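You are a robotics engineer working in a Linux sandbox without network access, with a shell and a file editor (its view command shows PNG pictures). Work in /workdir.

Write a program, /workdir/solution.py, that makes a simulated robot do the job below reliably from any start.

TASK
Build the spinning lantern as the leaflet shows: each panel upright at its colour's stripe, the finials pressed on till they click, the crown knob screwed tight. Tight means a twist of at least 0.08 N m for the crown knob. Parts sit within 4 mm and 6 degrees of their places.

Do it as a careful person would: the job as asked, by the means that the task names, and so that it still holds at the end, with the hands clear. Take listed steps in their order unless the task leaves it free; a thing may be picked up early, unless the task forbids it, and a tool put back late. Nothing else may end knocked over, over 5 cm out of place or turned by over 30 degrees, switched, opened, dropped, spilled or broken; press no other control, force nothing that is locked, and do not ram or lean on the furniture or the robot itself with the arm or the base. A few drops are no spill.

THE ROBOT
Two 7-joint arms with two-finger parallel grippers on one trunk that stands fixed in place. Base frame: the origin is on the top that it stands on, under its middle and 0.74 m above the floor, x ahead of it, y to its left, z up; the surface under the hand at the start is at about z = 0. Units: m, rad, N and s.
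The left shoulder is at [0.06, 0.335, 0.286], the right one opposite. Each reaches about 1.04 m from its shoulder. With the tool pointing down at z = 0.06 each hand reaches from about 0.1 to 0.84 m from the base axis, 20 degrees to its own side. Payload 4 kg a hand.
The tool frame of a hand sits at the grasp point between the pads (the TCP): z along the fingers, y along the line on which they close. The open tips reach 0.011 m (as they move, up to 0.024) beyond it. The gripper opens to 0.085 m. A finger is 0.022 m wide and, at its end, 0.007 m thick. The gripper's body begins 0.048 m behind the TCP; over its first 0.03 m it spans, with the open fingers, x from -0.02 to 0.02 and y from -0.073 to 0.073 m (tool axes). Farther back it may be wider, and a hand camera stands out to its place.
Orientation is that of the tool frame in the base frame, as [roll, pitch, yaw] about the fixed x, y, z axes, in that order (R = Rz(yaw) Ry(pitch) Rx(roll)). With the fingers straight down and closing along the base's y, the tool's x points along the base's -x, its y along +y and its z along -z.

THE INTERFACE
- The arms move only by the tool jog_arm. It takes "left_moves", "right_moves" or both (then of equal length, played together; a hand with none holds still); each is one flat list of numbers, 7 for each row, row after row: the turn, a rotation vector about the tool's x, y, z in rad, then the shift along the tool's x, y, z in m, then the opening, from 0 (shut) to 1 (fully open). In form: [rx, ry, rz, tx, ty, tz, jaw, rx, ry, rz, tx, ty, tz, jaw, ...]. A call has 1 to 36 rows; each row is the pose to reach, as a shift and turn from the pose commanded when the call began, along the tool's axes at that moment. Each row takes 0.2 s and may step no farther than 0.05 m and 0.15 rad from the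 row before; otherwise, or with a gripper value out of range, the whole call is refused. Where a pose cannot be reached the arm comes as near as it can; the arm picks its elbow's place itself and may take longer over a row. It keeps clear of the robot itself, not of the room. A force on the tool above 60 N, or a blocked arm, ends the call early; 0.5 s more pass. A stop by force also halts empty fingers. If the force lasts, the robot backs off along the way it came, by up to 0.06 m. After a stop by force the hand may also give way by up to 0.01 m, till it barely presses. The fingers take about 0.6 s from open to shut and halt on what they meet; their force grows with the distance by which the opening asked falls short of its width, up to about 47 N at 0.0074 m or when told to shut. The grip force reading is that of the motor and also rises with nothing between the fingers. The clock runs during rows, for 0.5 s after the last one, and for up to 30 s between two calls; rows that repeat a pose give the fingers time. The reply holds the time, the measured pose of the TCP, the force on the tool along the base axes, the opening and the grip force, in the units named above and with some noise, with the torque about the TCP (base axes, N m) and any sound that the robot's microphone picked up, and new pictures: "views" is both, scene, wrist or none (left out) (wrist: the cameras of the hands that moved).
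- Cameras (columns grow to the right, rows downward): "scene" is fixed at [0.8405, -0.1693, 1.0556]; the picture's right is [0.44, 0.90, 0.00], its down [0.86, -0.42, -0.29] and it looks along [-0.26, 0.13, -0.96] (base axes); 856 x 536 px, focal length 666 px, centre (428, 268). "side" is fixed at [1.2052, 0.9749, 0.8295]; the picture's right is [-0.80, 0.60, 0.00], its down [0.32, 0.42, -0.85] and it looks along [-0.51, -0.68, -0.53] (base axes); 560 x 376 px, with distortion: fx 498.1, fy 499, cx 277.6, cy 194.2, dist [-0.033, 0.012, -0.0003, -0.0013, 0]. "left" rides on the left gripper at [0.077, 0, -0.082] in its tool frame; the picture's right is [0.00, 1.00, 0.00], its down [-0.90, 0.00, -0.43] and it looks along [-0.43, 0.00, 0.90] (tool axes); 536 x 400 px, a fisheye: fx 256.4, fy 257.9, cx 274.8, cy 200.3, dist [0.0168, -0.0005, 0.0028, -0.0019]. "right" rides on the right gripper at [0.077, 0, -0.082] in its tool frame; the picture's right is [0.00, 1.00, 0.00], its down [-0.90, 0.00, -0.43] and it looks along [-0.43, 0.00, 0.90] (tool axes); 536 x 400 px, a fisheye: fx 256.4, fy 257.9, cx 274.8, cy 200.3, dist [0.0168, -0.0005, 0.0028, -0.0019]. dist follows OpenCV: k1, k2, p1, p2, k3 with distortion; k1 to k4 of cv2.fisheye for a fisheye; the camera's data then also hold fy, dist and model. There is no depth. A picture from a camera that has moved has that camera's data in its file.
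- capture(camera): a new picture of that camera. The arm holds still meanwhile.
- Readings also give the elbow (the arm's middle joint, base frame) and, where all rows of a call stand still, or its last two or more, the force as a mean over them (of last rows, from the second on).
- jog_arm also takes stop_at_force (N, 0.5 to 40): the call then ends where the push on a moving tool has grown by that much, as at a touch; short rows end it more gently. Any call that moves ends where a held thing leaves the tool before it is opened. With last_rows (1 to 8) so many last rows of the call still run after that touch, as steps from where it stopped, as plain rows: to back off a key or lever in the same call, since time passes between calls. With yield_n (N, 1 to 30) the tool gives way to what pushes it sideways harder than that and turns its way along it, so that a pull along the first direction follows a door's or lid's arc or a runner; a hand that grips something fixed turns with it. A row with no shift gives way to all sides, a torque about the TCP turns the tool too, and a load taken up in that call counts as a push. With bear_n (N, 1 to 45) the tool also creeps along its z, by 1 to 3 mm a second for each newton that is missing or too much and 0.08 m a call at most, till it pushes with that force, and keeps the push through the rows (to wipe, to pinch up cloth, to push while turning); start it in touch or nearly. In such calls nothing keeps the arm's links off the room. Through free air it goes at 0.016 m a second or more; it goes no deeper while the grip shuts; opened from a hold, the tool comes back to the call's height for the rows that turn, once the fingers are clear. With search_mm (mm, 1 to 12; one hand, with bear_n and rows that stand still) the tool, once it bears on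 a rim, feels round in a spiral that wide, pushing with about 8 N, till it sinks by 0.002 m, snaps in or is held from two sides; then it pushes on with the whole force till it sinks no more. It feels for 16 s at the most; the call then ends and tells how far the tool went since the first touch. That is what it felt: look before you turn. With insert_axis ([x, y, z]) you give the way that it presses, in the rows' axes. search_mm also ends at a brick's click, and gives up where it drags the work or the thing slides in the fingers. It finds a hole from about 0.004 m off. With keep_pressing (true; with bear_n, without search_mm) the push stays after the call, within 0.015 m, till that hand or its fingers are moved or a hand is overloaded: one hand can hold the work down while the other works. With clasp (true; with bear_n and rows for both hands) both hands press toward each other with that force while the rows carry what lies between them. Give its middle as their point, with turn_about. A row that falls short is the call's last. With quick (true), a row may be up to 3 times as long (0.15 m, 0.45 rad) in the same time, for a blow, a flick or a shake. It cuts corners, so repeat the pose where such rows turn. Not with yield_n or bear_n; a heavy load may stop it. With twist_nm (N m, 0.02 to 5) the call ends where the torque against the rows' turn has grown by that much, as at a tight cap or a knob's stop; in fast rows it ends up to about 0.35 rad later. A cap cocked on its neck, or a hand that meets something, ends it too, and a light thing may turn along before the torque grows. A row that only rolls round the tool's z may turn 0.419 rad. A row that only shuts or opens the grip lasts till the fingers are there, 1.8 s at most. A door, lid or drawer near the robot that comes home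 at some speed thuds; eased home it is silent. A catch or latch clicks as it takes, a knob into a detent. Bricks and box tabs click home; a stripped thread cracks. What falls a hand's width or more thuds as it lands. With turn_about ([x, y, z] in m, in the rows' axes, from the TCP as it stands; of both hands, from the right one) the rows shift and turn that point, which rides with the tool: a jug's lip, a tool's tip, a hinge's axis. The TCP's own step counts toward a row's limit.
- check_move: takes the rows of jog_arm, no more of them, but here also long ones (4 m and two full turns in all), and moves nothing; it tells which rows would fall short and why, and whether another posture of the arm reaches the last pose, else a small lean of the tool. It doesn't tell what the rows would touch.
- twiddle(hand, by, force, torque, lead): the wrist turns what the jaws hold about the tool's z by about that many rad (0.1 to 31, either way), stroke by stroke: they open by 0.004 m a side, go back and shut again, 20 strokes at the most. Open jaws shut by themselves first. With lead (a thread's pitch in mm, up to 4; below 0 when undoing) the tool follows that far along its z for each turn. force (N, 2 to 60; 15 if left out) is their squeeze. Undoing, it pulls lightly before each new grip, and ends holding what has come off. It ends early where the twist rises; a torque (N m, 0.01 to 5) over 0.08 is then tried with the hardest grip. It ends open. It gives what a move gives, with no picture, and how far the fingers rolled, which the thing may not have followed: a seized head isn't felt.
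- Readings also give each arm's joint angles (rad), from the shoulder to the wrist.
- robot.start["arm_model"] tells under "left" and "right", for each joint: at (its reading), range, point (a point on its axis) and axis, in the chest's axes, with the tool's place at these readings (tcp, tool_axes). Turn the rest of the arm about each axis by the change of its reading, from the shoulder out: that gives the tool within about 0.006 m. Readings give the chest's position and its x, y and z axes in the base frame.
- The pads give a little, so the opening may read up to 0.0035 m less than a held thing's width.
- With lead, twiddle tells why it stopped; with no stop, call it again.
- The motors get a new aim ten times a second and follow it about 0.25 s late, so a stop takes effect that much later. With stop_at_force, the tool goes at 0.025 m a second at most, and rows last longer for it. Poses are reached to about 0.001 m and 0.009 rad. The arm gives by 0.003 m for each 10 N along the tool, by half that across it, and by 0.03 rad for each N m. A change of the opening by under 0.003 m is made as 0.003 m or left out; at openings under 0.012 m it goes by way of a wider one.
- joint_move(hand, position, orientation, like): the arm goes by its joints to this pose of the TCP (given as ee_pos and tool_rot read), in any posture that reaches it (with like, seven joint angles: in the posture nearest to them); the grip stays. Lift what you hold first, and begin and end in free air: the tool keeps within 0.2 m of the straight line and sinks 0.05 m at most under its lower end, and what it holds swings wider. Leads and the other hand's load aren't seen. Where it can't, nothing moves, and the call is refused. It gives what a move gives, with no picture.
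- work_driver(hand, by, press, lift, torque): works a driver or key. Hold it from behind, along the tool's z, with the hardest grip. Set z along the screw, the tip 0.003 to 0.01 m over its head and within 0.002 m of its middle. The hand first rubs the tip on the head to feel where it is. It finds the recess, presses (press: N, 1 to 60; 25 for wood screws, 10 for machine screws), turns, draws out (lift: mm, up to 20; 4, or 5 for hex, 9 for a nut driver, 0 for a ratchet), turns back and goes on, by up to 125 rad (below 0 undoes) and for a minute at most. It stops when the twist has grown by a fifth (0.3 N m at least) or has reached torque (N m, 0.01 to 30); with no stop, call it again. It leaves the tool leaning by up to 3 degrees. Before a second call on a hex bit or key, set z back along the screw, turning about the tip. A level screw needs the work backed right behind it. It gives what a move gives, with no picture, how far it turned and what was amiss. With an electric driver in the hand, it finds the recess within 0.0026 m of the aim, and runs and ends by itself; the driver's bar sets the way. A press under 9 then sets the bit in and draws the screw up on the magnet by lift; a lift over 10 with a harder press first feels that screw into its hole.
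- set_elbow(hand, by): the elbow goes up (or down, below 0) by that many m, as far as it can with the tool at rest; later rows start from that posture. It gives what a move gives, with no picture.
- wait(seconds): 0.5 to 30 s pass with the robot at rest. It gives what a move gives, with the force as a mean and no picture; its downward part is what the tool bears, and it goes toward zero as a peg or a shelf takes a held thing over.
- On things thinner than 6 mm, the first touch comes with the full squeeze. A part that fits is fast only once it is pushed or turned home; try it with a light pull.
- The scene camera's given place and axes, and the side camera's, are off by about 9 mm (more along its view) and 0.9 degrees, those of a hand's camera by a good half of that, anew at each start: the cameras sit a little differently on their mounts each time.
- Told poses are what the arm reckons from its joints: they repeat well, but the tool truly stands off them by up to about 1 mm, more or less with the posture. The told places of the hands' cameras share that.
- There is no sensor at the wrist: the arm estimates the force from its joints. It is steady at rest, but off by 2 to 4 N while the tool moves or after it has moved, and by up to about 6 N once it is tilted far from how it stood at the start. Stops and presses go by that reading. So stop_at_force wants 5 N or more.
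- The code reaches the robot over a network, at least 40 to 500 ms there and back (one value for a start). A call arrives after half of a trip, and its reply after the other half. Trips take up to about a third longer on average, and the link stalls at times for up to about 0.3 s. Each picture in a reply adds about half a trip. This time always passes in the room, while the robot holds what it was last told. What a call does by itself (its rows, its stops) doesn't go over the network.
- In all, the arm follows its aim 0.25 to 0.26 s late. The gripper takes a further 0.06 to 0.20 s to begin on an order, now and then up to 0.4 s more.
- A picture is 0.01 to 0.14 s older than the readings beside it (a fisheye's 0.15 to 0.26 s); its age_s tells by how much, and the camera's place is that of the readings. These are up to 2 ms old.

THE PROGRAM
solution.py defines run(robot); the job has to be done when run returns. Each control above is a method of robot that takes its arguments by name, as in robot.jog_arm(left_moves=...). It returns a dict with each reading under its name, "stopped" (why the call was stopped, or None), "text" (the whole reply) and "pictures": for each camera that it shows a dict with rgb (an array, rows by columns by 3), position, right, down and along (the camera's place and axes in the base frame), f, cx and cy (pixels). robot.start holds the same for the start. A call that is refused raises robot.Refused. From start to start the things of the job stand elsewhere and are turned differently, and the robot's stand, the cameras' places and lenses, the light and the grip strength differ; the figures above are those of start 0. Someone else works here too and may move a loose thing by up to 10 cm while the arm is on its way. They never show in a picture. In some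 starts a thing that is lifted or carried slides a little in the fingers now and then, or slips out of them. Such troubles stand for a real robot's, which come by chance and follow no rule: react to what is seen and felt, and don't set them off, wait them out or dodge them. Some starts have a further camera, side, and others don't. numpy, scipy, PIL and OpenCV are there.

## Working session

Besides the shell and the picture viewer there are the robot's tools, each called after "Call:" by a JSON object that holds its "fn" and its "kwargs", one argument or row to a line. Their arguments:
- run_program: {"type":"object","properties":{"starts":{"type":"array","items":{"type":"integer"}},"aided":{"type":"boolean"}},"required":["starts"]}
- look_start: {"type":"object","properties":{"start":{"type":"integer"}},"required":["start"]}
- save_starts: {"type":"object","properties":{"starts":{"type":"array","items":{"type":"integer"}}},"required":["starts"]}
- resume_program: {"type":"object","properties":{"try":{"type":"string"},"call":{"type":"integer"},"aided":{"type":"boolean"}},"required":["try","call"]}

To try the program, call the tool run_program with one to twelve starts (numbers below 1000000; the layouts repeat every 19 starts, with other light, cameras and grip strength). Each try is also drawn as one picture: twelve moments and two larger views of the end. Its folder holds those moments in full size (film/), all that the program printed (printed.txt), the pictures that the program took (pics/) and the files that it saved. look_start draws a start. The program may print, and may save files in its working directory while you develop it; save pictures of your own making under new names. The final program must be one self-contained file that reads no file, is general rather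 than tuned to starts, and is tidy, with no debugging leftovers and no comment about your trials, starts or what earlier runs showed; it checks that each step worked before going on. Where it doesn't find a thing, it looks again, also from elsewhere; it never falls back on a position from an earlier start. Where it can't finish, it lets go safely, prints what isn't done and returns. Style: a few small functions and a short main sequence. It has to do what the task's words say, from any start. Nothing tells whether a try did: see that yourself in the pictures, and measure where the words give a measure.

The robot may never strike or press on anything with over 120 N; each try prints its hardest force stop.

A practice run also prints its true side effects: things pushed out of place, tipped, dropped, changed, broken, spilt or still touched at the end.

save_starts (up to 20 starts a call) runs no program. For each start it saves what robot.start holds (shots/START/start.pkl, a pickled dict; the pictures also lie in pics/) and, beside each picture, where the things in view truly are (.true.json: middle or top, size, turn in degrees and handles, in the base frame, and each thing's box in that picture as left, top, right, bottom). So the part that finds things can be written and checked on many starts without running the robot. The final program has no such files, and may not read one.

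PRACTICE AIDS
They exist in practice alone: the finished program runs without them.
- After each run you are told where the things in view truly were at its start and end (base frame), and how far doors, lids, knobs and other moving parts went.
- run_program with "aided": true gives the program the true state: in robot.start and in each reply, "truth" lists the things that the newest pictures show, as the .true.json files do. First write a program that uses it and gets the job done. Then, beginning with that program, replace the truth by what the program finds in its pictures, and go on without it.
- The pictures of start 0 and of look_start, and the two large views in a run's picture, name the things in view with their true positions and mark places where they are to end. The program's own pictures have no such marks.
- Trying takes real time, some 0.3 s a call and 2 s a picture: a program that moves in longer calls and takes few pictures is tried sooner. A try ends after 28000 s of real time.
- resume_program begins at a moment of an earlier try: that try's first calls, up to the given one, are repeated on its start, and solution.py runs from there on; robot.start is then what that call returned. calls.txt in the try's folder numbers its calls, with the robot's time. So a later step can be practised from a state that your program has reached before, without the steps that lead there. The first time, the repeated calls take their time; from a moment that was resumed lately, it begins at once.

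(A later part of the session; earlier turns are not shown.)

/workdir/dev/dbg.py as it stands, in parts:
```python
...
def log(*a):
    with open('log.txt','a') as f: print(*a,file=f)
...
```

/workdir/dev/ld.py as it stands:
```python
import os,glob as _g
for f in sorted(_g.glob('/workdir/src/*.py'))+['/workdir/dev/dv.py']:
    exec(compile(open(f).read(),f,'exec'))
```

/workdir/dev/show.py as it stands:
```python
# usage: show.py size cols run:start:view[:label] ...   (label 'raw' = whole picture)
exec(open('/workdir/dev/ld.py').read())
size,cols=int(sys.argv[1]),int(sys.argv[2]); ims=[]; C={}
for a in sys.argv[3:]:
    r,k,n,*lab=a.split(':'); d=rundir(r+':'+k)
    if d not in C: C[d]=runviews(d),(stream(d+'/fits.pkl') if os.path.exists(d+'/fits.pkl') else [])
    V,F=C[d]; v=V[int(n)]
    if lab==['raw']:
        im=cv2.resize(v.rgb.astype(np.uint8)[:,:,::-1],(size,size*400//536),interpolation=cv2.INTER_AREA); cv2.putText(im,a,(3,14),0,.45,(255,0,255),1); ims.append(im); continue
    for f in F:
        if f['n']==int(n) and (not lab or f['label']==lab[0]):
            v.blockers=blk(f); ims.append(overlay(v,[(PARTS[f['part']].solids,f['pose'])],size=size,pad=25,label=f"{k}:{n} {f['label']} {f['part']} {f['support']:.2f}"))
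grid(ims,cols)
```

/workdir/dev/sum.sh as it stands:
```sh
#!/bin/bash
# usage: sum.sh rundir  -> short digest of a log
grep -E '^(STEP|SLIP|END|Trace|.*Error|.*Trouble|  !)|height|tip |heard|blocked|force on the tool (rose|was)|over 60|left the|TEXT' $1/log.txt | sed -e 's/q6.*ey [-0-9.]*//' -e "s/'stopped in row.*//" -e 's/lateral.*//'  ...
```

```bash
cd /workdir; L=runs/008_start21/log.txt; awk '/^STEP 8/,/^SLIP post/' $L | sed -e 's/q6\(.*\)ey [-0-9.]*/\1/' | cut -c1-300;  echo; awk '/^SLIP post/,/^END/' $L | grep -v -E '^    [lr] |^  view' | cut -c1-200
```

```text
STEP 8 post call 152 cpu 29 wall 826
PICK post left cost 0.05 grip [-0.0 -0.0 126.4 | -127.3 127.3 0.0] at [445.2 166.5 10.0 | -0.3 0.1 41.1] goal [534.0 48.2 10.0 | 0.0 -0.0 17.6]
    l #153 play11  t 288.9 p [0.4448 0.1672 0.2069] err [-0.1 0.2 0.0 | -0.2 -0.0 -0.2] gap 0.034 0.0 F [0.3 0.1 0. ]  1.0 q7 0.4   
  view 43 left
  fit sight post v43 sup 0.58/88 d [-0.0 1.7 0.0 | -0.0 -0.3 7.4] at [444.1 167.7 10.0 | -0.2 -0.2 48.5]
  fit both post v43 sup 0.61/229 d [0.5 -0.6 0.0 | -0.5 -0.4 1.8] at [445.9 166.4 10.0 | -0.7 -0.5 42.9]
    l #155 play2  t 290.0 p [0.4441 0.1669 0.1912] err [0.1 0.2 -0.1 | -0.0 -0.3 0.1] gap 0.034 0.1 F [ 0.9  0.9 -0.9]  1.0 q7 0.3   
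    l #156 play11 {'stop_at_force': 8} t 292.8 p [0.4444 0.1669 0.1361] err [0.3 0.2 0.3 | -0.0 -0.3 0.1] gap 0.034 0.0 F [0.  1.2 0.9]  0.8 q7 0.3   
    l #157 play1  t 293.8 p [0.4441 0.167  0.1363] err [0.0 0.4 0.1 | 0.1 0.1 0.1] gap 0.0252 38.7 F [-0.7  1.6  1. ]  0.8 q7 0.3   
    l #158 play1  t 295.0 p [0.4441 0.167  0.1362] err [0.0 0.4 0.2 | 0.1 0.1 0.1] gap 0.034 0.0 F [-0.4  1.5  0.9]  0.8 q7 0.3   
    l #159 play4  t 296.4 p [0.444  0.167  0.1908] err [-0.0 0.2 0.3 | 0.1 0.1 0.1] gap 0.034 0.0 F [ 0.1  0.5 -0.2]  1.0 q7 0.3   
PICK post left cost 0.05 grip [-0.0 -0.0 126.4 | -127.3 127.3 0.0] at [445.9 166.4 10.0 | -0.7 -0.5 42.9] goal [534.0 48.2 10.0 | 0.0 -0.0 17.6]
    l #160 play2  t 297.5 p [0.4448 0.1673 0.2075] err [0.3 -0.3 -0.6 | 0.1 0.1 0.1] gap 0.034 0.1 F [ 0.8 -0.1 -0.9]  1.0 q7 0.3   
  view 44 left
  fit sight post v44 sup 0.58/88 d [0.1 0.1 0.0 | -0.1 -0.1 5.1] at [446.0 166.5 10.0 | -0.8 -0.6 48.0]
  fit both post v44 sup 0.56/265 d [-0.4 -0.5 0.0 | -0.4 0.1 4.8] at [446.0 165.7 10.0 | -1.1 -0.6 47.7]
    l #162 play2  t 298.6 p [0.4441 0.1679 0.1913] err [-0.1 -0.6 -0.2 | -0.0 -0.2 0.2] gap 0.034 0.0 F [-0.1 -0.2 -0.2]  1.0 q7 0.3   
    l #163 play11 {'stop_at_force': 8} t 301.4 p [0.4432 0.1669 0.1364] err [-0.1 0.8 -0.0 | -0.1 -0.3 -0.3] gap 0.034 0.0 F [-0.8  0.8  0.2]  0.8 q7 0.2   
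    l #164 play1  t 302.6 p [0.4433 0.1669 0.1368] err [-0.1 0.8 -0.4 | -0.2 -0.2 -0.3] gap 0.0252 38.5 F [-0.8  0.6  0.6]  0.8 q7 0.2   
    l #165 play1  t 303.6 p [0.4433 0.1669 0.1367] err [-0.1 0.8 -0.3 | -0.2 -0.2 -0.3] gap 0.034 0.1 F [-0.8  0.7  0.2]  0.8 q7 0.2   
    l #166 play4  t 305.0 p [0.4438 0.1676 0.1916] err [-0.2 -0.2 -0.5 | -0.2 -0.2 -0.3] gap 0.034 0.0 F [-0.8  1.2 -0.3]  1.0 q7 0.3   
PICK post left cost 0.04 grip [-0.0 -0.0 126.4 | -127.3 127.3 0.0] at [446.0 165.7 10.0 | -1.1 -0.6 47.7] goal [534.0 48.2 10.0 | 0.0 -0.0 17.6]
    l #167 play2  t 306.1 p [0.4443 0.1672 0.2069] err [0.5 -0.1 0.0 | -0.1 0.1 -0.2] gap 0.034 0.0 F [-1.1  0.3 -1.1]  1.0 q7 0.3   
  view 45 left
  fit sight post v45 sup 0.55/89 d [0.5 0.4 0.0 | -0.3 0.1 8.4] at [446.1 166.4 10.0 | -1.5 -0.6 56.1]
  fit both post v45 sup 0.51/266 d [0.5 -0.2 0.0 | -0.4 -0.1 1.9] at [446.5 166.0 10.0 | -1.5 -0.9 49.6]
    l #169 play2  t 307.3 p [0.4431 0.1678 0.1909] err [-0.1 0.3 0.3 | 0.0 -0.1 0.2] gap 0.034 0.1 F [0.8 0.  1.8]  0.9 q7 0.2   
    l #170 play11 {'stop_at_force': 8} t 310.1 p [0.443  0.1682 0.1363] err [-0.4 0.2 0.1 | 0.0 -0.1 0.2] gap 0.034 0.0 F [ 0.1 -1.3  0.2]  0.8 q7 0.2   
    l #171 play1  t 311.2 p [0.443  0.1682 0.1366] err [-0.4 0.2 -0.2 | 0.0 -0.1 0.2] gap 0.0252 39.1 F [ 0.2 -1.1  0.5]  0.8 q7 0.2   
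    l #172 play1  t 312.2 p [0.443  0.1682 0.1366] err [-0.4 0.2 -0.2 | 0.0 -0.1 0.2] gap 0.0336 0.1 F [ 0.  -1.3  0.1]  0.8 q7 0.2   
    l #173 play4  t 313.6 p [0.4429 0.1678 0.1913] err [-0.2 0.4 -0.1 | 0.0 0.0 0.2] gap 0.0336 0.2 F [ 0.2  0.4 -1.3]  0.9 q7 0.2   
PICK post left cost 0.04 grip [-0.0 -0.0 126.4 | -127.3 127.3 0.0] at [446.5 166.0 10.0 | -1.5 -0.9 49.6] goal [534.0 48.2 10.0 | 0.0 -0.0 17.6]
    l #174 play2  t 314.7 p [0.4436 0.1679 0.2072] err [0.3 0.0 -0.3 | 0.0 0.0 0.2] gap 0.0336 0.1 F [-0.2  0.8 -1. ]  1.0 q7 0.2   
  view 46 left
  fit sight post v46 sup 0.54/88 d [0.8 -0.4 -0.0 | 0.1 -0.5 6.6] at [447.3 166.3 10.0 | -1.3 -1.2 56.2]
  fit both post v46 sup 0.49/353 d [0.5 0.7 0.0 | 0.7 -0.4 4.0] at [446.3 166.8 10.0 | -0.7 -0.9 53.6]
    l #176 play2  t 315.8 p [0.4428 0.1669 0.1911] err [-0.5 0.5 0.2 | -0.3 0.1 0.0] gap 0.0336 0.1 F [0.3 0.  0.1]  0.9 q7 0.1   
    l #177 play11 {'stop_at_force': 8} t 318.6 p [0.4437 0.1677 0.1358] err [-0.2 -0.2 0.6 | -0.3 0.1 0.0] gap 0.0336 0.1 F [ 0.9 -0.4  0.2]  0.8 q7 0.1   
    l #178 play1  t 319.8 p [0.4435 0.1672 0.137 ] err [-0.1 0.3 -0.6 | 0.0 -0.1 0.0] gap 0.0248 38.3 F [ 0.5 -1.   0.1]  0.8 q7 0.1   
    l #179 play1  t 320.8 p [0.4434 0.1675 0.1358] err [-0.4 0.1 0.6 | 0.0 -0.1 0.0] gap 0.034 0.1 F [ 0.9 -0.1 -0.5]  0.8 q7 0.1   
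    l #180 play4  t 322.2 p [0.4437 0.167  0.1912] err [0.2 -0.1 0.1 | 0.0 -0.0 0.0] gap 0.034 0.1 F [-0.3 -0.2  0.3]  0.9 q7 0.1   
PICK post left cost 0.05 grip [-0.0 -0.0 126.4 | -127.3 127.3 0.0] at [447.3 166.3 10.0 | -1.3 -1.2 56.2] goal [534.0 48.2 10.0 | 0.0 -0.0 17.6]
    l #181 play2  t 323.3 p [0.4436 0.1678 0.2069] err [-0.4 -0.2 -0.0 | 0.0 -0.1 0.0] gap 0.034 0.1 F [ 0.6  0.1 -1.1]  1.0 q7 0.1   
  view 47 left
  fit sight post v47 sup 0.62/88 d [0.2 2.0 0.0 | 0.7 -0.2 10.6] at [445.7 167.6 10.0 | -0.6 -0.9 66.8]
  fit both post v47 sup 0.55/174 d [0.3 2.6 0.0 | 1.0 -0.3 10.3] at [445.4 168.0 10.0 | -0.4 -0.9 66.6]
    l #183 play3  t 324.6 p [0.443  0.167  0.1911] err [-0.2 0.3 0.1 | -0.2 -0.0 -0.2] gap 0.034 0.0 F [-0.3  0.3  0.5]  1.0 q7 -0.1   
    l #184 play11 {'stop_at_force': 8} t 327.4 p [0.4432 0.1681 0.1364] err [-0.4 -0.4 0.0 | -0.1 -0.0 -0.1] gap 0.034 0.2 F [-0.1  0.4  0.5]  0.8 q7 -0.1   
    l #185 play1  t 328.6 p [0.4442 0.1684 0.1365] err [0.4 -1.0 -0.1 | 0.0 -0.1 -1.0] gap 0.0196 38.6 F [0.6 2.8 0.7]  0.8 q7 -0.1   
    l #186 play4  t 330.0 p [0.4435 0.1688 0.1642] err [-0.5 -1.4 2.2 | -0.1 -0.5 -1.3] gap 0.0192 38.7 F [ 0.7  2.2 -5.8]  0.9 q7 -0.1   
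    l #187 play10  t 332.6 p [0.5211 0.0787 0.1741] err [2.0 3.1 -1.7 | -0.1 0.3 0.7] gap 0.0256 38.6 F [-0.8  2.4 -4.2]  1.1 q7 0.6   
SLIP post [521.1 78.7 174.1 | 144.4 -107.1 0.3]

SLIP post [521.1 78.7 174.1 | 144.4 -107.1 0.3]
found post [505.2 96.7 10.0 | 0.1 0.1 -17.7] 0.78
PICK post left cost 0.04 grip [0.0 -0.0 126.4 | -180.0 0.0 0.0] at [505.2 96.7 10.0 | 0.1 0.1 -17.7] goal [534.0 48.2 10.0 | 0.0 0.0 -72.4]
  fit sight post v51 sup 0.92/88 d [-0.2 0.1 0.0 | -0.0 -0.2 0.7] at [505.1 96.8 10.0 | -0.0 -0.1 -17.0]
  fit both post v51 sup 0.80/379 d [-0.0 0.0 0.0 | -0.0 -0.0 0.5] at [505.2 96.7 10.0 | 0.0 0.1 -17.1]
  fit load post v52 sup 0.89/111 d [-0.1 -0.2 0.8 | -0.1 -0.0 0.0] at [523.7 82.4 46.8 | 0.0 -0.2 -72.3]
   in hand change [-0.2 -0.0 -0.8 | -0.1 0.0 -0.0]
  fit plinth plinth v52 sup 0.04/169 d [-0.1 0.1 0.0 | -0.0 0.0 -0.1] at [602.9 12.5 0.0 | -0.0 0.0 17.5]
   offsets []
   height -0.2 lateral [0.4256 0.218 ]
  fit placed post v53 sup 0.30/91 d [-0.9 -0.4 0.2 | 0.2 -0.6 -0.2] at [533.4 49.0 10.2 | -0.2 -0.7 -72.6]
STEP 9 blue panel call 206 cpu 30 wall 1088
PICK blue panel right cost 0.94 grip [0.0 22.9 111.0 | 122.0 122.0 -10.7] at [479.1 -325.3 8.0 | 0.2 -2.0 -0.3] goal [550.7 -4.2 26.0 | 0.0 -0.0 17.6]
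  fit sight blue panel v54 sup 0.46/115 d [-3.7 0.8 0.2 | -0.3 -1.2 -3.5] at [475.4 -324.4 8.1 | 0.0 -3.2 -3.8]
found blue panel [473.8 -333.7 8.0 | 0.1 -2.6 -1.8] 0.96
PICK blue panel right cost 0.98 grip [0.0 22.9 111.0 | 122.0 122.0 -10.7] at [473.8 -333.7 8.0 | 0.1 -2.6 -1.8] goal [550.7 -4.2 26.0 | 0.0 -0.0 17.6]
  fit sight blue panel v58 sup 0.91/131 d [0.0 -0.0 0.0 | -0.4 -0.2 0.3] at [473.9 -333.8 8.1 | -0.3 -2.9 -1.5]
  fit both blue panel v58 sup 0.93/607 d [-0.0 -0.0 -0.0 | -0.0 -0.0 0.0] at [473.8 -333.8 8.0 | 0.1 -2.6 -1.7]
SLIP blue panel [519.3 -134.3 277.9 | 110.5 131.0 -8.5]
END wall 1291
```

View /workdir/runs/008_start21/film.png

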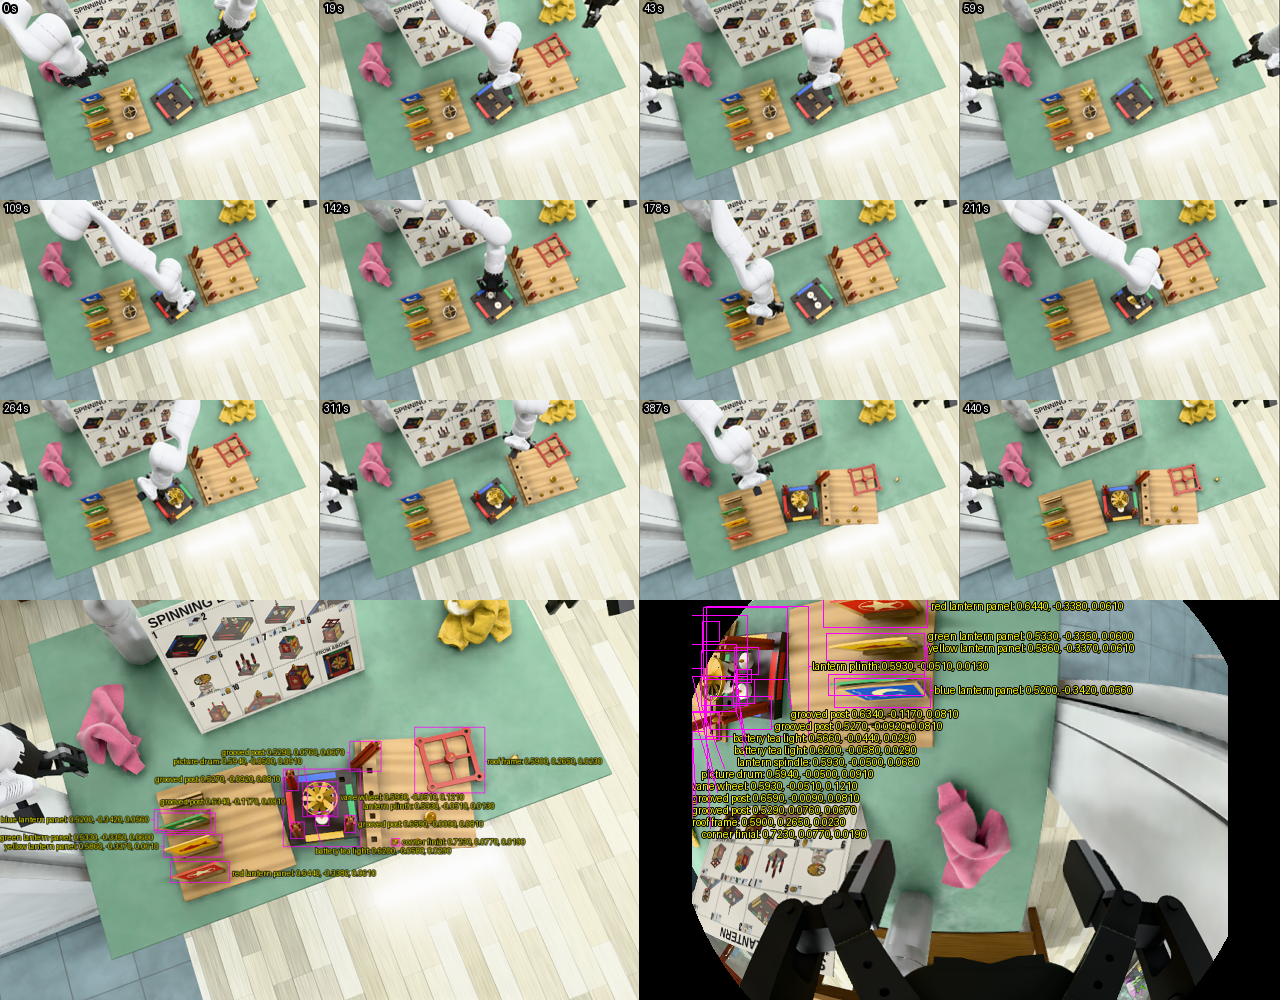

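```bash
cd /workdir; cat > dev/seg.sh <<'E'
#!/bin/bash
# usage: seg.sh rundir from to [width]
awk "/$2/,/$3/" $1/log.txt | grep -v '^  view' | sed -e 's/q6 \(.*\) q7 \(.*\) ey [-0-9.]*/q \1 \2/' -e "s/'stopped in row.*//" -e "s/{'stop_at_force': \([0-9]*\)}/s\1/" -e 's/; the commanded pose.*measured one//' -e 's/^ *//' | cut -c1-${4:-220}
E
chmod +x dev/seg.sh; dev/seg.sh runs/008_start21 'sight blue panel v58' '^SLIP blue'; grep -n 'play12  t 382' runs/008_start21/log.txt | cut -c200-; echo; dev/seg.sh runs/008_start22 '^STEP 11' '^SLIP'; for k in 24 25 30 31; do echo == $k; dev/sum.sh runs/008_start$k; done
```

```text
fit sight blue panel v58 sup 0.91/131 d [0.0 -0.0 0.0 | -0.4 -0.2 0.3] at [473.9 -333.8 8.1 | -0.3 -2.9 -1.5]
fit both blue panel v58 sup 0.93/607 d [-0.0 -0.0 -0.0 | -0.0 -0.0 0.0] at [473.8 -333.8 8.0 | 0.1 -2.6 -1.7]
r #218 play2  t 376.1 p [ 0.4684 -0.3106  0.1533] err [0.4 0.6 0.0 | -0.0 -0.1 0.2] gap 0.0188 0.1 F [-1.1  0.1  0.7] q 0.9 1.0  
r #219 play7 s8 t 378.1 p [ 0.4687 -0.311   0.1185] err [0.1 -0.7 0.4 | -0.0 -0.1 0.3] gap 0.0188 0.1 F [-0.8 -0.6  1.6] q 0.8 1.0  
r #220 play1  t 379.3 p [ 0.4692 -0.3112  0.1189] err [-0.2 -0.2 0.1 | -0.0 -0.1 0.3] gap 0.0028 33.7 F [-1.2 -1.3  2. ] q 0.8 1.0  
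r #221 play4  t 380.7 p [ 0.4682 -0.3107  0.1488] err [0.3 0.2 0.1 | -0.0 -0.1 0.3] gap 0.0028 33.7 F [ 0.   1.5 -0.6] q 0.9 1.0  
r #222 play12  t 382.9 p [ 0.5193 -0.1343  0.2779] err [0.0 0.0 0.0 | 0.0 -0.0 0.0] gap 0.0 30.8 F [ 0.7 -0.3  0.2] q 1.4 1.0 stopped in row 9 (right hand): the held thing left the tool {'heard': 'thud', 
SLIP blue panel [519.3 -134.3 277.9 | 110.5 131.0 -8.5]
he tool; the commanded pose is now the measured one {'heard': 'thud', 'stopped in row 9 (right hand)': 'the held thing left the tool; the commanded pose is now the measured one'}

STEP 11 yellow panel call 346 cpu 41 wall 2557
PICK yellow panel right cost 1.99 grip [-0.0 -5.6 111.7 | -116.4 116.4 20.5] at [595.7 -321.3 8.0 | 0.0 -1.3 3.6] goal [605.1 26.8 25.7 | 0.0 0.0 25.0]
r #347 play21  t 765.9 p [ 0.5931 -0.3274  0.1695] err [0.4 0.4 0.1 | -0.1 -0.1 -0.2] gap 0.0189 0.1 F [0.3 0.2 0.1] q 1.2 -1.1  
fit sight yellow panel v98 sup 0.47/142 d [3.9 -2.8 -0.0 | 0.2 -2.1 5.9] at [599.8 -323.9 8.1 | 0.2 -3.4 9.5]
r #349 play14  t 769.5 p [ 0.5353 -0.371   0.1898] err [0.7 -0.4 0.2 | 0.1 -0.0 -0.1] gap 0.0189 0.1 F [ 1.   1.4 -1.5] q 1.1 0.0  
r #351 play4  t 771.1 p [ 0.5348 -0.2708  0.1898] err [0.2 -0.6 0.2 | 0.1 -0.0 -0.1] gap 0.0189 0.0 F [ 0.5 -1.2 -1.4] q 1.1 -0.2  
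r #353 play4  t 772.7 p [ 0.6151 -0.322   0.1891] err [0.5 0.6 0.9 | 0.1 -0.1 -0.1] gap 0.0189 0.0 F [-0.6  0.6  0.2] q 1.2 -0.0  
found yellow panel [605.5 -356.3 8.1 | 0.3 -2.9 9.8] 0.9
PICK yellow panel right cost 2.06 grip [-0.0 -5.6 111.7 | -116.4 116.4 20.5] at [605.5 -356.3 8.1 | 0.3 -2.9 9.8] goal [605.1 26.8 25.7 | 0.0 0.0 25.0]
r #355 play14  t 778.4 p [ 0.6004 -0.3625  0.1698] err [-0.5 0.4 -0.0 | 0.2 0.3 0.1] gap 0.0189 0.0 F [ 2.1  0.5 -1.5] q 1.2 -1.0  
fit sight yellow panel v102 sup 0.70/141 d [-1.4 0.3 0.1 | -0.0 0.5 0.1] at [604.0 -356.3 8.0 | 0.3 -2.4 9.9]
fit both yellow panel v102 sup 0.84/462 d [0.5 0.3 -0.0 | 0.2 -0.4 -0.2] at [606.0 -355.9 8.1 | 0.5 -3.3 9.6]
r #357 play2  t 779.7 p [ 0.5988 -0.363   0.1542] err [-0.3 -0.2 0.2 | -0.0 0.2 -0.1] gap 0.0189 0.1 F [-0.5  0.6 -1.5] q 1.2 -0.9  
r #358 play7 s8 t 781.7 p [ 0.6012 -0.3626  0.119 ] err [-0.1 -0.6 0.7 | -0.0 0.2 -0.1] gap 0.0189 0.0 F [1.5 1.2 0.7] q 1.1 -0.9  
r #359 play1  t 782.9 p [ 0.601  -0.3626  0.1191] err [-0.2 -0.4 0.6 | -0.1 0.1 -0.1] gap 0.0028 31.5 F [0.9 1.3 1.2] q 1.1 -0.9  
r #360 play4  t 784.3 p [ 0.599  -0.3637  0.1498] err [0.3 -0.0 -0.4 | -0.1 0.1 -0.2] gap 0.0028 31.3 F [ 0.7  1.1 -4.5] q 1.2 -0.9  
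r #361 play17  t 787.0 p [ 0.5959 -0.1359  0.2779] err [0.0 0.0 0.0 | 0.0 -0.0 0.0] gap 0.0 29.9 F [ 0.9  1.5 -1.9] q 1.5 -1.3 stopped in row 10 (right hand): the held thing left the tool {'heard': 'thud', 
SLIP yellow panel [595.9 -135.9 277.9 | -134.1 97.0 22.5]
== 24

STEP 0 tea light #41 |   height -1.6 
STEP 1 tea light #55 |   height -1.7 
STEP 2 spindle #68 |   height -1.0 
STEP 3 drum #82 |   height -1.3 
STEP 4 vane wheel #96 |   height 0.6 
STEP 5 post #109 |   height -1.0 
STEP 6 post #123 |   height -0.3 
STEP 7 post #136 |   height 0.1 
STEP 8 post #149 |   height 16.4  |   height 16.0  |   height 15.2 
STEP 9 blue panel #166 |   height 0.0 
STEP 10 green panel #180 |   height -0.1 
STEP 11 yellow panel #193 |   height 78.9  |   height 47.4  |   height 30.1 
STEP 12 red panel #210 |   height 6.9  |   height -0.7 
STEP 13 roof frame #225 |   height -0.0 
STEP 14 finial #239 |   height 0.9  |   tip at -0.4 |   tip now at -1.4
STEP 15 finial #259 |   height 1.4  |   tip at -0.2 |   tip now at -1.5
STEP 16 finial #290 |   height 9.7  |   height 7.6  |   height 0.3  |   tip at 0.2 |   tip now at -0.9
STEP 17 finial #325 |   height -1.7  |   tip at -3.7
       l #367 play2  t 726.3 p [0.5743 0.0806 0.1914] err [2.8 -1.7 1.4 | 0.7 3.5 0.0] gap 0.0 33.3 F [1.  2.  1.1]   {'heard': 'thud'} |   tip now at -6.2
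STEP 18 crown knob #370 |   height 6.0 
         TEXT fingers rolled: 15.533 | strokes: 6 [-0.08, 0.3, -0.05]
         TEXT fingers rolled: 12.566 | strokes: 5 [-0.18, 0.12, -0.06]
         TEXT fingers rolled: 9.652 | strokes: 6 | stopped: the twist at the wrist rose to the torque asked for [0.02, 0.08, 0.01]
   END wall 3287
== 25

STEP 0 tea light #41 |   height -0.5 
STEP 1 tea light #55 |   height 0.3 
STEP 2 spindle #68 |   height -0.3 
STEP 3 drum #82 |   height -2.6 
STEP 4 vane wheel #96 |   height 1.7 
STEP 5 post #109 |   height -0.2 
STEP 6 post #123 |   height -0.3 
STEP 7 post #136 |   height -0.2 
STEP 8 post #149 |   height -0.2 
STEP 9 blue panel #162 |   height -0.3 
STEP 10 green panel #176 |   height -0.2 
STEP 11 yellow panel #189 |   height 0.3 
STEP 12 red panel #202 |   height 0.7 
STEP 13 roof frame #215 |   height -0.5 
STEP 14 finial #229 |   height 0.7  |   tip at 0.3 |   tip now at -0.9
STEP 15 finial #251 |   height 1.0  |   tip at 0.1 |   tip now at -0.7
STEP 16 finial #271 |   height 0.4  |   tip at 0.4 |   tip now at -0.6
STEP 17 finial #292 |   height 1.1  |   tip at 0.4 |   tip now at -0.7
STEP 18 crown knob #334 |   height 5.4 
         TEXT fingers rolled: 15.882 | strokes: 6 [-0.13, -0.08, 0.05]
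         TEXT fingers rolled: 12.392 | strokes: 5 [-0.24, 0.04, -0.01]
         TEXT fingers rolled: 8.762 | strokes: 5 | stopped: the twist at the wrist rose to the torque asked for [-0.19, -0.21, 0.06]
   END wall 2652
== 30

STEP 0 tea light #41 |   height 0.9 
STEP 1 tea light #55 |   height 0.1 
STEP 2 spindle #68 |   height -0.3 
STEP 3 drum #82 |   height -1.6 
STEP 4 vane wheel #96 |   height 0.8 
STEP 5 post #109 |   height -0.5 
STEP 6 post #123 |   height -0.1 
STEP 7 post #136 |   height 2.6 
STEP 8 post #149 |   height -0.3 
STEP 9 blue panel #162 |   height -0.1 
STEP 10 green panel #176 |   height 88.4  |   height 82.8  |   height 74.3 
STEP 11 yellow panel #193 |   height 103.6  |   height 90.9  |   height 90.6 
STEP 12 red panel #210 |   height 2.5 
STEP 13 roof frame #223 |   height 4.7  |   height 3.5  |   height 2.9 
STEP 14 finial #241 |   height -7.2 
       l #252 play1  t 512.4 p [ 0.5736 -0.0367  0.163 ] err [-0.4 0.3 -0.3 | -0.1 0.0 0.0] gap 0.0273 0.1 F [-0.1  0.   1.7]   {'heard': 'thud'} |   tip at -6.2
         TEXT left joints allow a turn about the tool's z of: [3.665, -3.491] [-0.08, -0.2, 0.15]
         TEXT left joints allow a turn about the tool's z of: [3.665, -3.665] [-0.06, 1.01, 0.31]
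         TEXT left joints allow a turn about the tool's z of: [3.491, -3.316] [-0.16, -0.09, 0.07] |   tip now at -12.2
STEP 15 finial #263 |   height -7.0 
       l #285 play1  t 578.1 p [ 0.4658 -0.0566  0.1629] err [0.9 0.7 -0.0 | -0.3 -0.2 0.0] gap 0.0269 0.1 F [-0.3  0.1  0.4]   {'heard': 'thud'} |   tip at -6.0
         TEXT left joints allow a turn about the tool's z of: [3.665, -3.84] [1.17, -1.32, 0.14]
         TEXT left joints allow a turn about the tool's z of: [3.491, -3.665] [-0.42, -0.04, 0.13] |   tip now at -12.6
STEP 16 finial #296 |   height -6.8 
       l #319 play1  t 649.0 p [0.5554 0.0723 0.1632] err [-0.5 -0.3 -0.4 | -0.2 -0.3 0.2] gap 0.0269 0.1 F [-0.2  0.5  0.9]   {'heard': 'thud'} |   tip at -6.4 |   tip now at -6.8
STEP 17 finial #331 |   height -7.3  |   tip at -6.5 |   tip now at -6.6
STEP 18 crown knob #373 |   height -7.1 
         TEXT fingers rolled: 6.458 | strokes: 3 | stopped: the grip shut on nothing [-0.06, -0.14, 0.19]
   END wall 2708
== 31

STEP 0 tea light #41 |   height 6.1  |   height -0.6 
STEP 1 tea light #57 |   height -0.7 
STEP 2 spindle #70 |   height -0.6 
STEP 3 drum #84 |   height -0.5 
STEP 4 vane wheel #98 |   height 2.1 
STEP 5 post #111 |   height -0.7 
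STEP 6 post #125 |   height -0.6 
STEP 7 post #138 |   height -0.6 
STEP 8 post #151 |   height -0.2 
STEP 9 blue panel #164 |   height -0.3 
STEP 10 green panel #178 |   height 0.3 
STEP 11 yellow panel #191 |   height 0.1 
STEP 12 red panel #204 |   height 0.1 
STEP 13 roof frame #218 |   height 0.0 
STEP 14 finial #232 |   height 0.8  |   tip at 0.5 |   tip now at -1.0
STEP 15 finial #252 |   height 1.0  |   tip at 0.4 |   tip now at -1.1
STEP 16 finial #272 |   height 0.9  |   tip at 0.4 |   tip now at -1.0
STEP 17 finial #315
   END wall 1813
```

```bash
cd /workdir; dev/seg.sh runs/008_start24 '^STEP 8' '^STEP 9'; echo; dev/seg.sh runs/008_start30 '^STEP 10' '^STEP 11'; echo; dev/seg.sh runs/008_start22 '^STEP 2' '^STEP 3'
```

```text
STEP 8 post call 149 cpu 29 wall 766
PICK post left cost 0.03 grip [0.0 -0.0 126.4 | -180.0 0.0 0.0] at [503.3 172.1 10.0 | 0.3 -0.2 -2.5] goal [567.8 80.9 10.0 | 0.0 0.0 -16.2]
l #150 play6  t 261.9 p [0.5025 0.1715 0.2066] err [-0.3 0.0 0.3 | 0.1 0.0 0.1] gap 0.0339 0.1 F [0.6 0.4 1.2] q 1.1 -0.3  
fit sight post v43 sup 0.87/86 d [0.7 -0.0 -0.0 | -0.2 -0.2 0.9] at [504.0 172.1 10.0 | 0.1 -0.4 -1.6]
fit both post v43 sup 0.85/295 d [0.1 0.1 -0.0 | -0.1 0.0 0.8] at [503.4 172.2 10.0 | 0.2 -0.2 -1.8]
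l #152 play2  t 263.0 p [0.503  0.1719 0.1907] err [0.0 -0.3 0.3 | -0.1 0.0 -0.0] gap 0.0339 0.0 F [0.3 0.3 1.3] q 1.0 -0.3  
l #153 play11 s8 t 265.8 p [0.5028 0.1714 0.1363] err [-0.1 0.4 0.1 | -0.1 -0.1 -0.0] gap 0.0339 0.1 F [0.5 0.6 0.6] q 0.9 -0.3  
l #154 play1  t 267.0 p [0.5028 0.1714 0.1362] err [-0.1 0.4 0.2 | -0.1 0.0 -0.0] gap 0.0179 40.8 F [0.7 0.6 0.6] q 0.9 -0.3  
l #155 play4  t 268.5 p [0.5034 0.1713 0.1663] err [0.5 0.3 0.1 | -0.1 0.0 -0.0] gap 0.0179 40.9 F [0.2 1.1 0.2] q 1.0 -0.3  
l #156 play3  t 269.7 p [0.5341 0.0898 0.1722] err [0.2 0.9 0.2 | -0.2 0.0 -0.0] gap 0.0179 40.7 F [1.7 2.4 0.5] q 1.1 -0.2  
fit load post v44 sup 0.87/108 d [2.0 0.4 0.8 | 0.4 -1.0 0.0] at [536.1 89.1 46.8 | 0.0 -1.0 -16.2]
in hand change [0.2 0.4 -0.8 | 0.4 1.0 -0.0]
fit plinth plinth v44 sup 0.98/169 d [-1.4 -0.2 0.0 | -0.0 0.0 -0.0] at [605.0 11.3 0.0 | 0.0 -0.0 73.8]
offsets []
l #158 play7  t 271.9 p [0.5671 0.0797 0.1576] err [-0.4 0.4 -0.2 | 0.2 0.0 -0.2] gap 0.0179 41.0 F [ 0.8 -1.3 -0.6] q 1.2 -0.2  
l #159 play16 s8 t 273.9 p [0.5677 0.0803 0.1518] err [0.1 -0.4 -0.1 | 0.2 0.0 -0.1] gap 0.0179 40.7 F [ 1.1  0.2 -0.3] q 1.1 -0.2 TOUCH row 7  {
height 16.4 lateral [0.0823 0.3276]
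l #160 play3 {'bear_n': 10, 'search_mm': 3} t 291.2 p [0.5659 0.0805 0.1513] err [0.0 0.0 0.0 | 0.0 0.0 -0.0] gap 0.0179 41.3 F [ 5.3 -0.1  6.2] q 1.1 -0.2  {'the left tool went since the first touch': [-0.0021, 0.0002, 
l #161 play12 s8 t 292.5 p [0.5667 0.0804 0.1514] err [0.8 -0.1 -0.4 | 0.1 -0.4 -1.2] gap 0.0179 40.9 F [1.2 1.  1.1] q 1.1 -0.2 TOUCH row 4  {
height 16.0 lateral [ 0.8 -0.1]
l #162 play3 {'bear_n': 10, 'search_mm': 3} t 309.7 p [0.5657 0.0813 0.1506] err [0.0 -0.0 0.0 | -0.0 0.0 -0.0] gap 0.0179 41.1 F [ 0.4 -1.4  8.2] q 1.1 -0.2  {'the left tool went since the first touch': [-0.001, 0.0012,
l #163 play12 s8 t 311.3 p [0.5664 0.0807 0.1506] err [0.8 0.4 -0.3 | 0.6 -0.4 -1.8] gap 0.0179 40.6 F [1.7 0.  1.4] q 1.1 -0.2 TOUCH row 5  {
height 15.2 lateral [ 0.7 -0.6]
l #164 play1  t 312.3 p [0.5664 0.0807 0.1505] err [0.8 0.4 -0.2 | 0.5 -0.4 -1.8] gap 0.0288 0.0 F [1.8 0.  0.7] q 1.1 -0.2  
l #165 play5  t 313.9 p [0.5668 0.08   0.2173] err [1.4 0.9 -0.3 | 0.5 -0.3 -1.7] gap 0.0288 0.1 F [ 1.   1.5 -0.2] q 1.3 -0.2  
fit placed post v45 sup 0.15/81 d [-0.1 1.0 -0.0 | -0.6 -0.1 0.2] at [567.7 80.4 10.0 | -0.6 0.0 -16.0]
STEP 9 blue panel call 166 cpu 30 wall 1069

STEP 10 green panel call 176 cpu 28 wall 948
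PICK green panel right cost 1.12 grip [0.0 20.0 109.4 | 127.3 127.3 -0.0] at [536.1 -325.1 8.0 | -0.1 -1.7 0.1] goal [455.4 -0.6 26.0 | -0.0 -0.0 9.7]
r #177 play13  t 315.9 p [ 0.5318 -0.3051  0.1676] err [-0.2 -1.0 -0.2 | -0.0 -0.0 -0.1] gap 0.0187 0.1 F [ 0.8 -0.7  0.9] q 1.0 1.3  
fit sight green panel v49 sup 0.91/133 d [0.7 0.2 -0.0 | -0.0 -0.4 0.1] at [536.8 -324.9 8.0 | -0.1 -2.1 0.2]
fit both green panel v49 sup 0.88/420 d [0.2 0.0 -0.0 | -0.1 -0.1 0.1] at [536.3 -325.1 8.0 | -0.2 -1.8 0.2]
r #179 play2  t 317.2 p [ 0.5308 -0.3046  0.1523] err [0.1 -0.8 -0.5 | 0.1 0.1 0.1] gap 0.0187 0.0 F [ 1.8 -0.4  1.3] q 0.9 1.3  
r #180 play7 s8 t 319.2 p [ 0.5327 -0.305   0.1173] err [-0.3 -0.0 0.1 | 0.1 -0.0 0.1] gap 0.0187 0.0 F [ 1.8 -1.1  0.7] q 0.8 1.3  
r #181 play1  t 320.4 p [ 0.5327 -0.305   0.1172] err [-0.3 -0.0 0.2 | 0.1 -0.0 0.1] gap 0.0027 37.3 F [ 1.7 -1.1  1. ] q 0.8 1.3  
r #182 play4  t 321.8 p [ 0.5317 -0.3046  0.1478] err [0.1 -0.1 -0.5 | 0.1 0.1 0.1] gap 0.0027 37.5 F [ 0.7 -0.4  0.5] q 0.9 1.3  
r #183 play12  t 325.0 p [ 0.4582 -0.0144  0.2749] err [0.9 0.4 0.9 | -0.3 -0.1 0.1] gap 0.0027 37.1 F [ 1.  -0.4  1.4] q 1.4 0.9  
fit load green panel v50 sup 0.77/40 d [0.4 0.5 -0.0 | 0.7 0.1 0.2] at [462.4 -33.4 165.6 | 0.6 -0.2 9.7]
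in hand change [-0.6 0.4 -0.2 | 0.1 0.7 -0.2]
fit plinth plinth v50 sup 0.98/147 d [-0.3 -0.6 -0.0 | 0.0 -0.0 0.1] at [510.3 8.5 -0.0 | 0.0 0.0 99.7]
fit host post v50 sup 0.91/49 d [-0.0 -0.0 -0.0 | 0.2 -0.3 -0.0] at [465.4 -55.0 10.0 | -0.2 -0.3 -80.8]
fit host post v50 sup 0.77/45 d [0.0 0.1 -0.0 | -0.1 0.0 -0.0] at [446.8 53.5 10.0 | -0.1 0.0 9.7]
offsets [[-0.2, 0.8, -0.0], [-0.0, 0.4, -0.0]]
r #185 play7  t 327.2 p [0.4539 0.0202 0.2571] err [-0.1 1.8 -5.5 | -0.2 0.7 0.1] gap 0.0027 38.0 F [ 1.1  0.5 11.9] q 1.3 0.8  
r #186 play36 s8 t 330.9 p [0.4536 0.017  0.2235] err [-3.1 1.0 -0.0 | -0.1 -0.3 0.5] gap 0.0031 37.0 F [ 1.8 -2.8  6.2] q 1.3 0.8 TOUCH row 15 {
height 88.4 lateral [ 1.4103 -2.3424]
r #187 play3 {'bear_n': 10, 'search_mm': 3} t 335.8 p [0.4547 0.0125 0.2183] err [-0.0 0.0 0.0 | 0.0 -0.0 -0.0] gap 0.0031 37.4 F [ 0.7 -3.3  3.4] q 1.2 0.8 stopped in row 3 (right hand): it sank and bears again, or is h
r #188 play23 s8 t 337.1 p [0.4566 0.0122 0.2179] err [-0.6 1.8 0.1 | -0.5 0.6 0.1] gap 0.0031 37.5 F [ 2.8 -2.8  3.5] q 1.2 0.8 TOUCH row 3  {
height 82.8 lateral [ 1.9 -0.3]
r #189 play3 {'bear_n': 10, 'search_mm': 3} t 354.1 p [0.4573 0.0108 0.2104] err [-0.0 0.0 0.0 | 0.0 0.0 0.0] gap 0.0031 37.8 F [ 2.1 -4.9  8.2] q 1.2 0.8  {'the right tool went since the first touch': [0.0013, -0.0024, 
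r #190 play22 s8 t 355.4 p [0.4601 0.0073 0.2094] err [-3.8 2.3 0.2 | -0.1 0.0 -0.1] gap 0.0031 37.7 F [ 0.9 -4.6  4.6] q 1.2 0.8 TOUCH row 3  {
height 74.3 lateral [ 2.8 -3.5]
r #191 play1  t 356.8 p [0.4604 0.0072 0.2096] err [-4.0 2.6 -0.0 | -0.2 -0.2 -0.1] gap 0.014 0.0 F [-0.2  0.6  2.1] q 1.2 0.8  
r #192 play4  t 358.2 p [0.4582 0.0095 0.2539] err [-1.4 0.7 1.5 | -0.1 0.3 -0.1] gap 0.014 0.0 F [1.7 0.1 0.3] q 1.3 0.8  
fit placed green panel v51 sup 0.65/88 d [1.6 -0.0 -0.0 | 0.0 0.8 -2.2] at [457.6 -0.6 26.0 | -0.1 0.8 7.5]
STEP 11 yellow panel call 193 cpu 28 wall 1213

STEP 2 spindle call 69 cpu 24 wall 339
PICK spindle left cost 0.19 grip [0.0 0.0 92.5 | 173.9 46.6 -0.0] at [564.8 169.5 8.0 | -0.0 0.2 2.2] goal [555.3 3.5 8.2 | 0.0 0.0 -65.0]
r #70 play16  t 133.3 p [ 0.4488 -0.4608  0.3197] err [-1.2 0.8 0.3 | 0.0 0.0 0.2] gap 0.0409 0.0 F [ 0.6 -0.1 -1.9] q 1.4 0.4  
l #71 play9  t 135.9 p [0.5643 0.169  0.1805] err [-1.0 0.1 1.0 | 0.1 0.2 0.0] gap 0.0213 0.2 F [-0.1  1.1 -1.2] q 1.1 -0.8  
fit sight spindle v25 sup 0.72/71 d [-1.9 -0.8 0.0 | -0.4 1.0 0.1] at [562.9 168.7 8.0 | -0.5 1.1 2.3]
fit both spindle v25 sup 0.68/272 d [-0.1 -0.1 0.0 | -0.1 0.0 0.4] at [564.7 169.5 8.0 | -0.1 0.2 2.7]
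l #73 play2  t 137.1 p [0.5648 0.1695 0.1654] err [-0.3 0.0 0.1 | -0.1 -0.2 0.1] gap 0.0213 0.1 F [ 0.5  1.4 -0.5] q 1.1 -0.8  
l #74 play14 s8 t 140.5 p [0.5648 0.1695 0.0999] err [-0.3 0.0 0.6 | -0.0 -0.2 0.1] gap 0.0213 0.2 F [0.2 1.5 0.7] q 0.9 -0.7  
l #75 play1  t 141.7 p [0.5648 0.1695 0.0999] err [-0.3 0.0 0.6 | -0.0 -0.2 0.1] gap 0.0049 33.6 F [0.  1.5 0.8] q 0.9 -0.7  
l #76 play4  t 143.1 p [0.5652 0.1696 0.1306] err [0.1 0.1 -0.1 | -0.0 -0.2 0.1] gap 0.0049 33.7 F [-0.1  1.  -0.9] q 1.0 -0.8  
l #77 play12  t 146.2 p [0.5273 0.0262 0.1446] err [-0.9 -2.5 0.4 | 0.6 -0.5 0.1] gap 0.0053 34.2 F [0.7 6.9 0.6] q 1.1 -0.0  
fit load spindle v26 sup 0.31/70 d [1.0 0.6 0.8 | 0.8 -1.3 -0.0] at [528.8 26.4 53.5 | 0.6 -1.3 -65.1]
in hand change [-0.8 -0.0 -0.7 | 0.0 1.5 -0.0]
fit plinth plinth v26 sup 0.05/345 d [0.8 1.4 0.4 | -0.0 0.0 0.7] at [555.5 5.2 0.0 | 0.0 0.0 25.7]
offsets []
l #79 play7  t 148.3 p [ 0.5579 -0.0035  0.1442] err [0.0 -0.0 -0.0 | -0.0 -0.0 0.0] gap 0.0053 34.5 F [-2.3  3.  25.9] q 1.1 -0.0  
TEXT left joints allow a turn about the tool's z of: [3.491, -3.491] [-0.41, -0.2, 0.02]
l #80 play26 s8 t 151.2 p [0.5596 0.0087 0.126 ] err [-1.7 -8.4 -1.6 | 1.8 -0.8 0.2] gap 0.0049 33.9 F [-0.8  1.  -1.6] q 1.1 -0.0 TOUCH row 11 {
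height 26.0 lateral [4.5879 4.9777]
l #81 play3 {'bear_n': 10, 'search_mm': 3} t 168.7 p [0.5615 0.0104 0.1179] err [-0.0 -0.0 0.0 | -0.0 0.0 -0.0] gap 0.0049 33.2 F [-2.9  3.1  8.6] q 1.1 -0.0  {'the left tool went since the first touch': [0.0017, 0.0004,
TEXT left joints allow a turn about the tool's z of: [3.491, -3.665] | the left tool went since the first touch: [0.0017, 0.0004, -0.0021] [-0.33, -0.01, 0.05]
l #82 play13 s8 t 170.4 p [0.5607 0.0104 0.1182] err [-0.7 0.5 -0.6 | -0.1 0.5 -0.0] gap 0.0049 33.7 F [ 0.   1.  -0.2] q 1.1 -0.0 TOUCH row 6  {
height 18.2 lateral [-0.8  0. ]
l #83 play3 {'bear_n': 10, 'search_mm': 3} t 187.6 p [0.5628 0.0097 0.1175] err [-0.0 0.0 0.0 | -0.0 0.0 0.0] gap 0.0049 33.9 F [-3.1  5.   8.2] q 1.1 -0.0  {'the left tool went since the first touch': [0.0019, -0.0004, 
l #84 play12 s8 t 189.2 p [0.5625 0.0096 0.1175] err [-0.2 0.2 -0.3 | -0.3 0.1 1.2] gap 0.0049 33.8 F [-0.7  2.3  1.2] q 1.1 -0.0 TOUCH row 5  {
height 17.5 lateral [-0.3 -0.1]
l #85 play1  t 190.2 p [0.5618 0.0081 0.1175] err [0.1 1.9 -0.3 | -0.3 0.1 1.2] gap 0.0161 0.0 F [ 0.7  1.  -0.6] q 1.1 -0.0  
l #86 play5  t 191.8 p [0.5617 0.0092 0.194 ] err [-0.6 1.0 -0.2 | -0.3 0.1 1.2] gap 0.0161 0.0 F [0.1 0.4 0.3] q 1.3 -0.0  
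fit placed spindle v27 sup 0.26/67 d [-0.9 1.2 0.1 | -1.1 -1.0 0.0] at [556.0 4.9 8.2 | -1.5 -0.2 -65.0]
STEP 3 drum call 87 cpu 25 wall 709
```

```bash
cd /workdir; python3 dev/show.py 520 3 008:22:25:raw 008:22:26:raw 008:22:27:raw 008:30:50:raw 008:30:51:raw 008:24:44:raw 008:24:45:raw 008:24:42:raw 008:30:47:raw && echo ok
```

```text
ok
```

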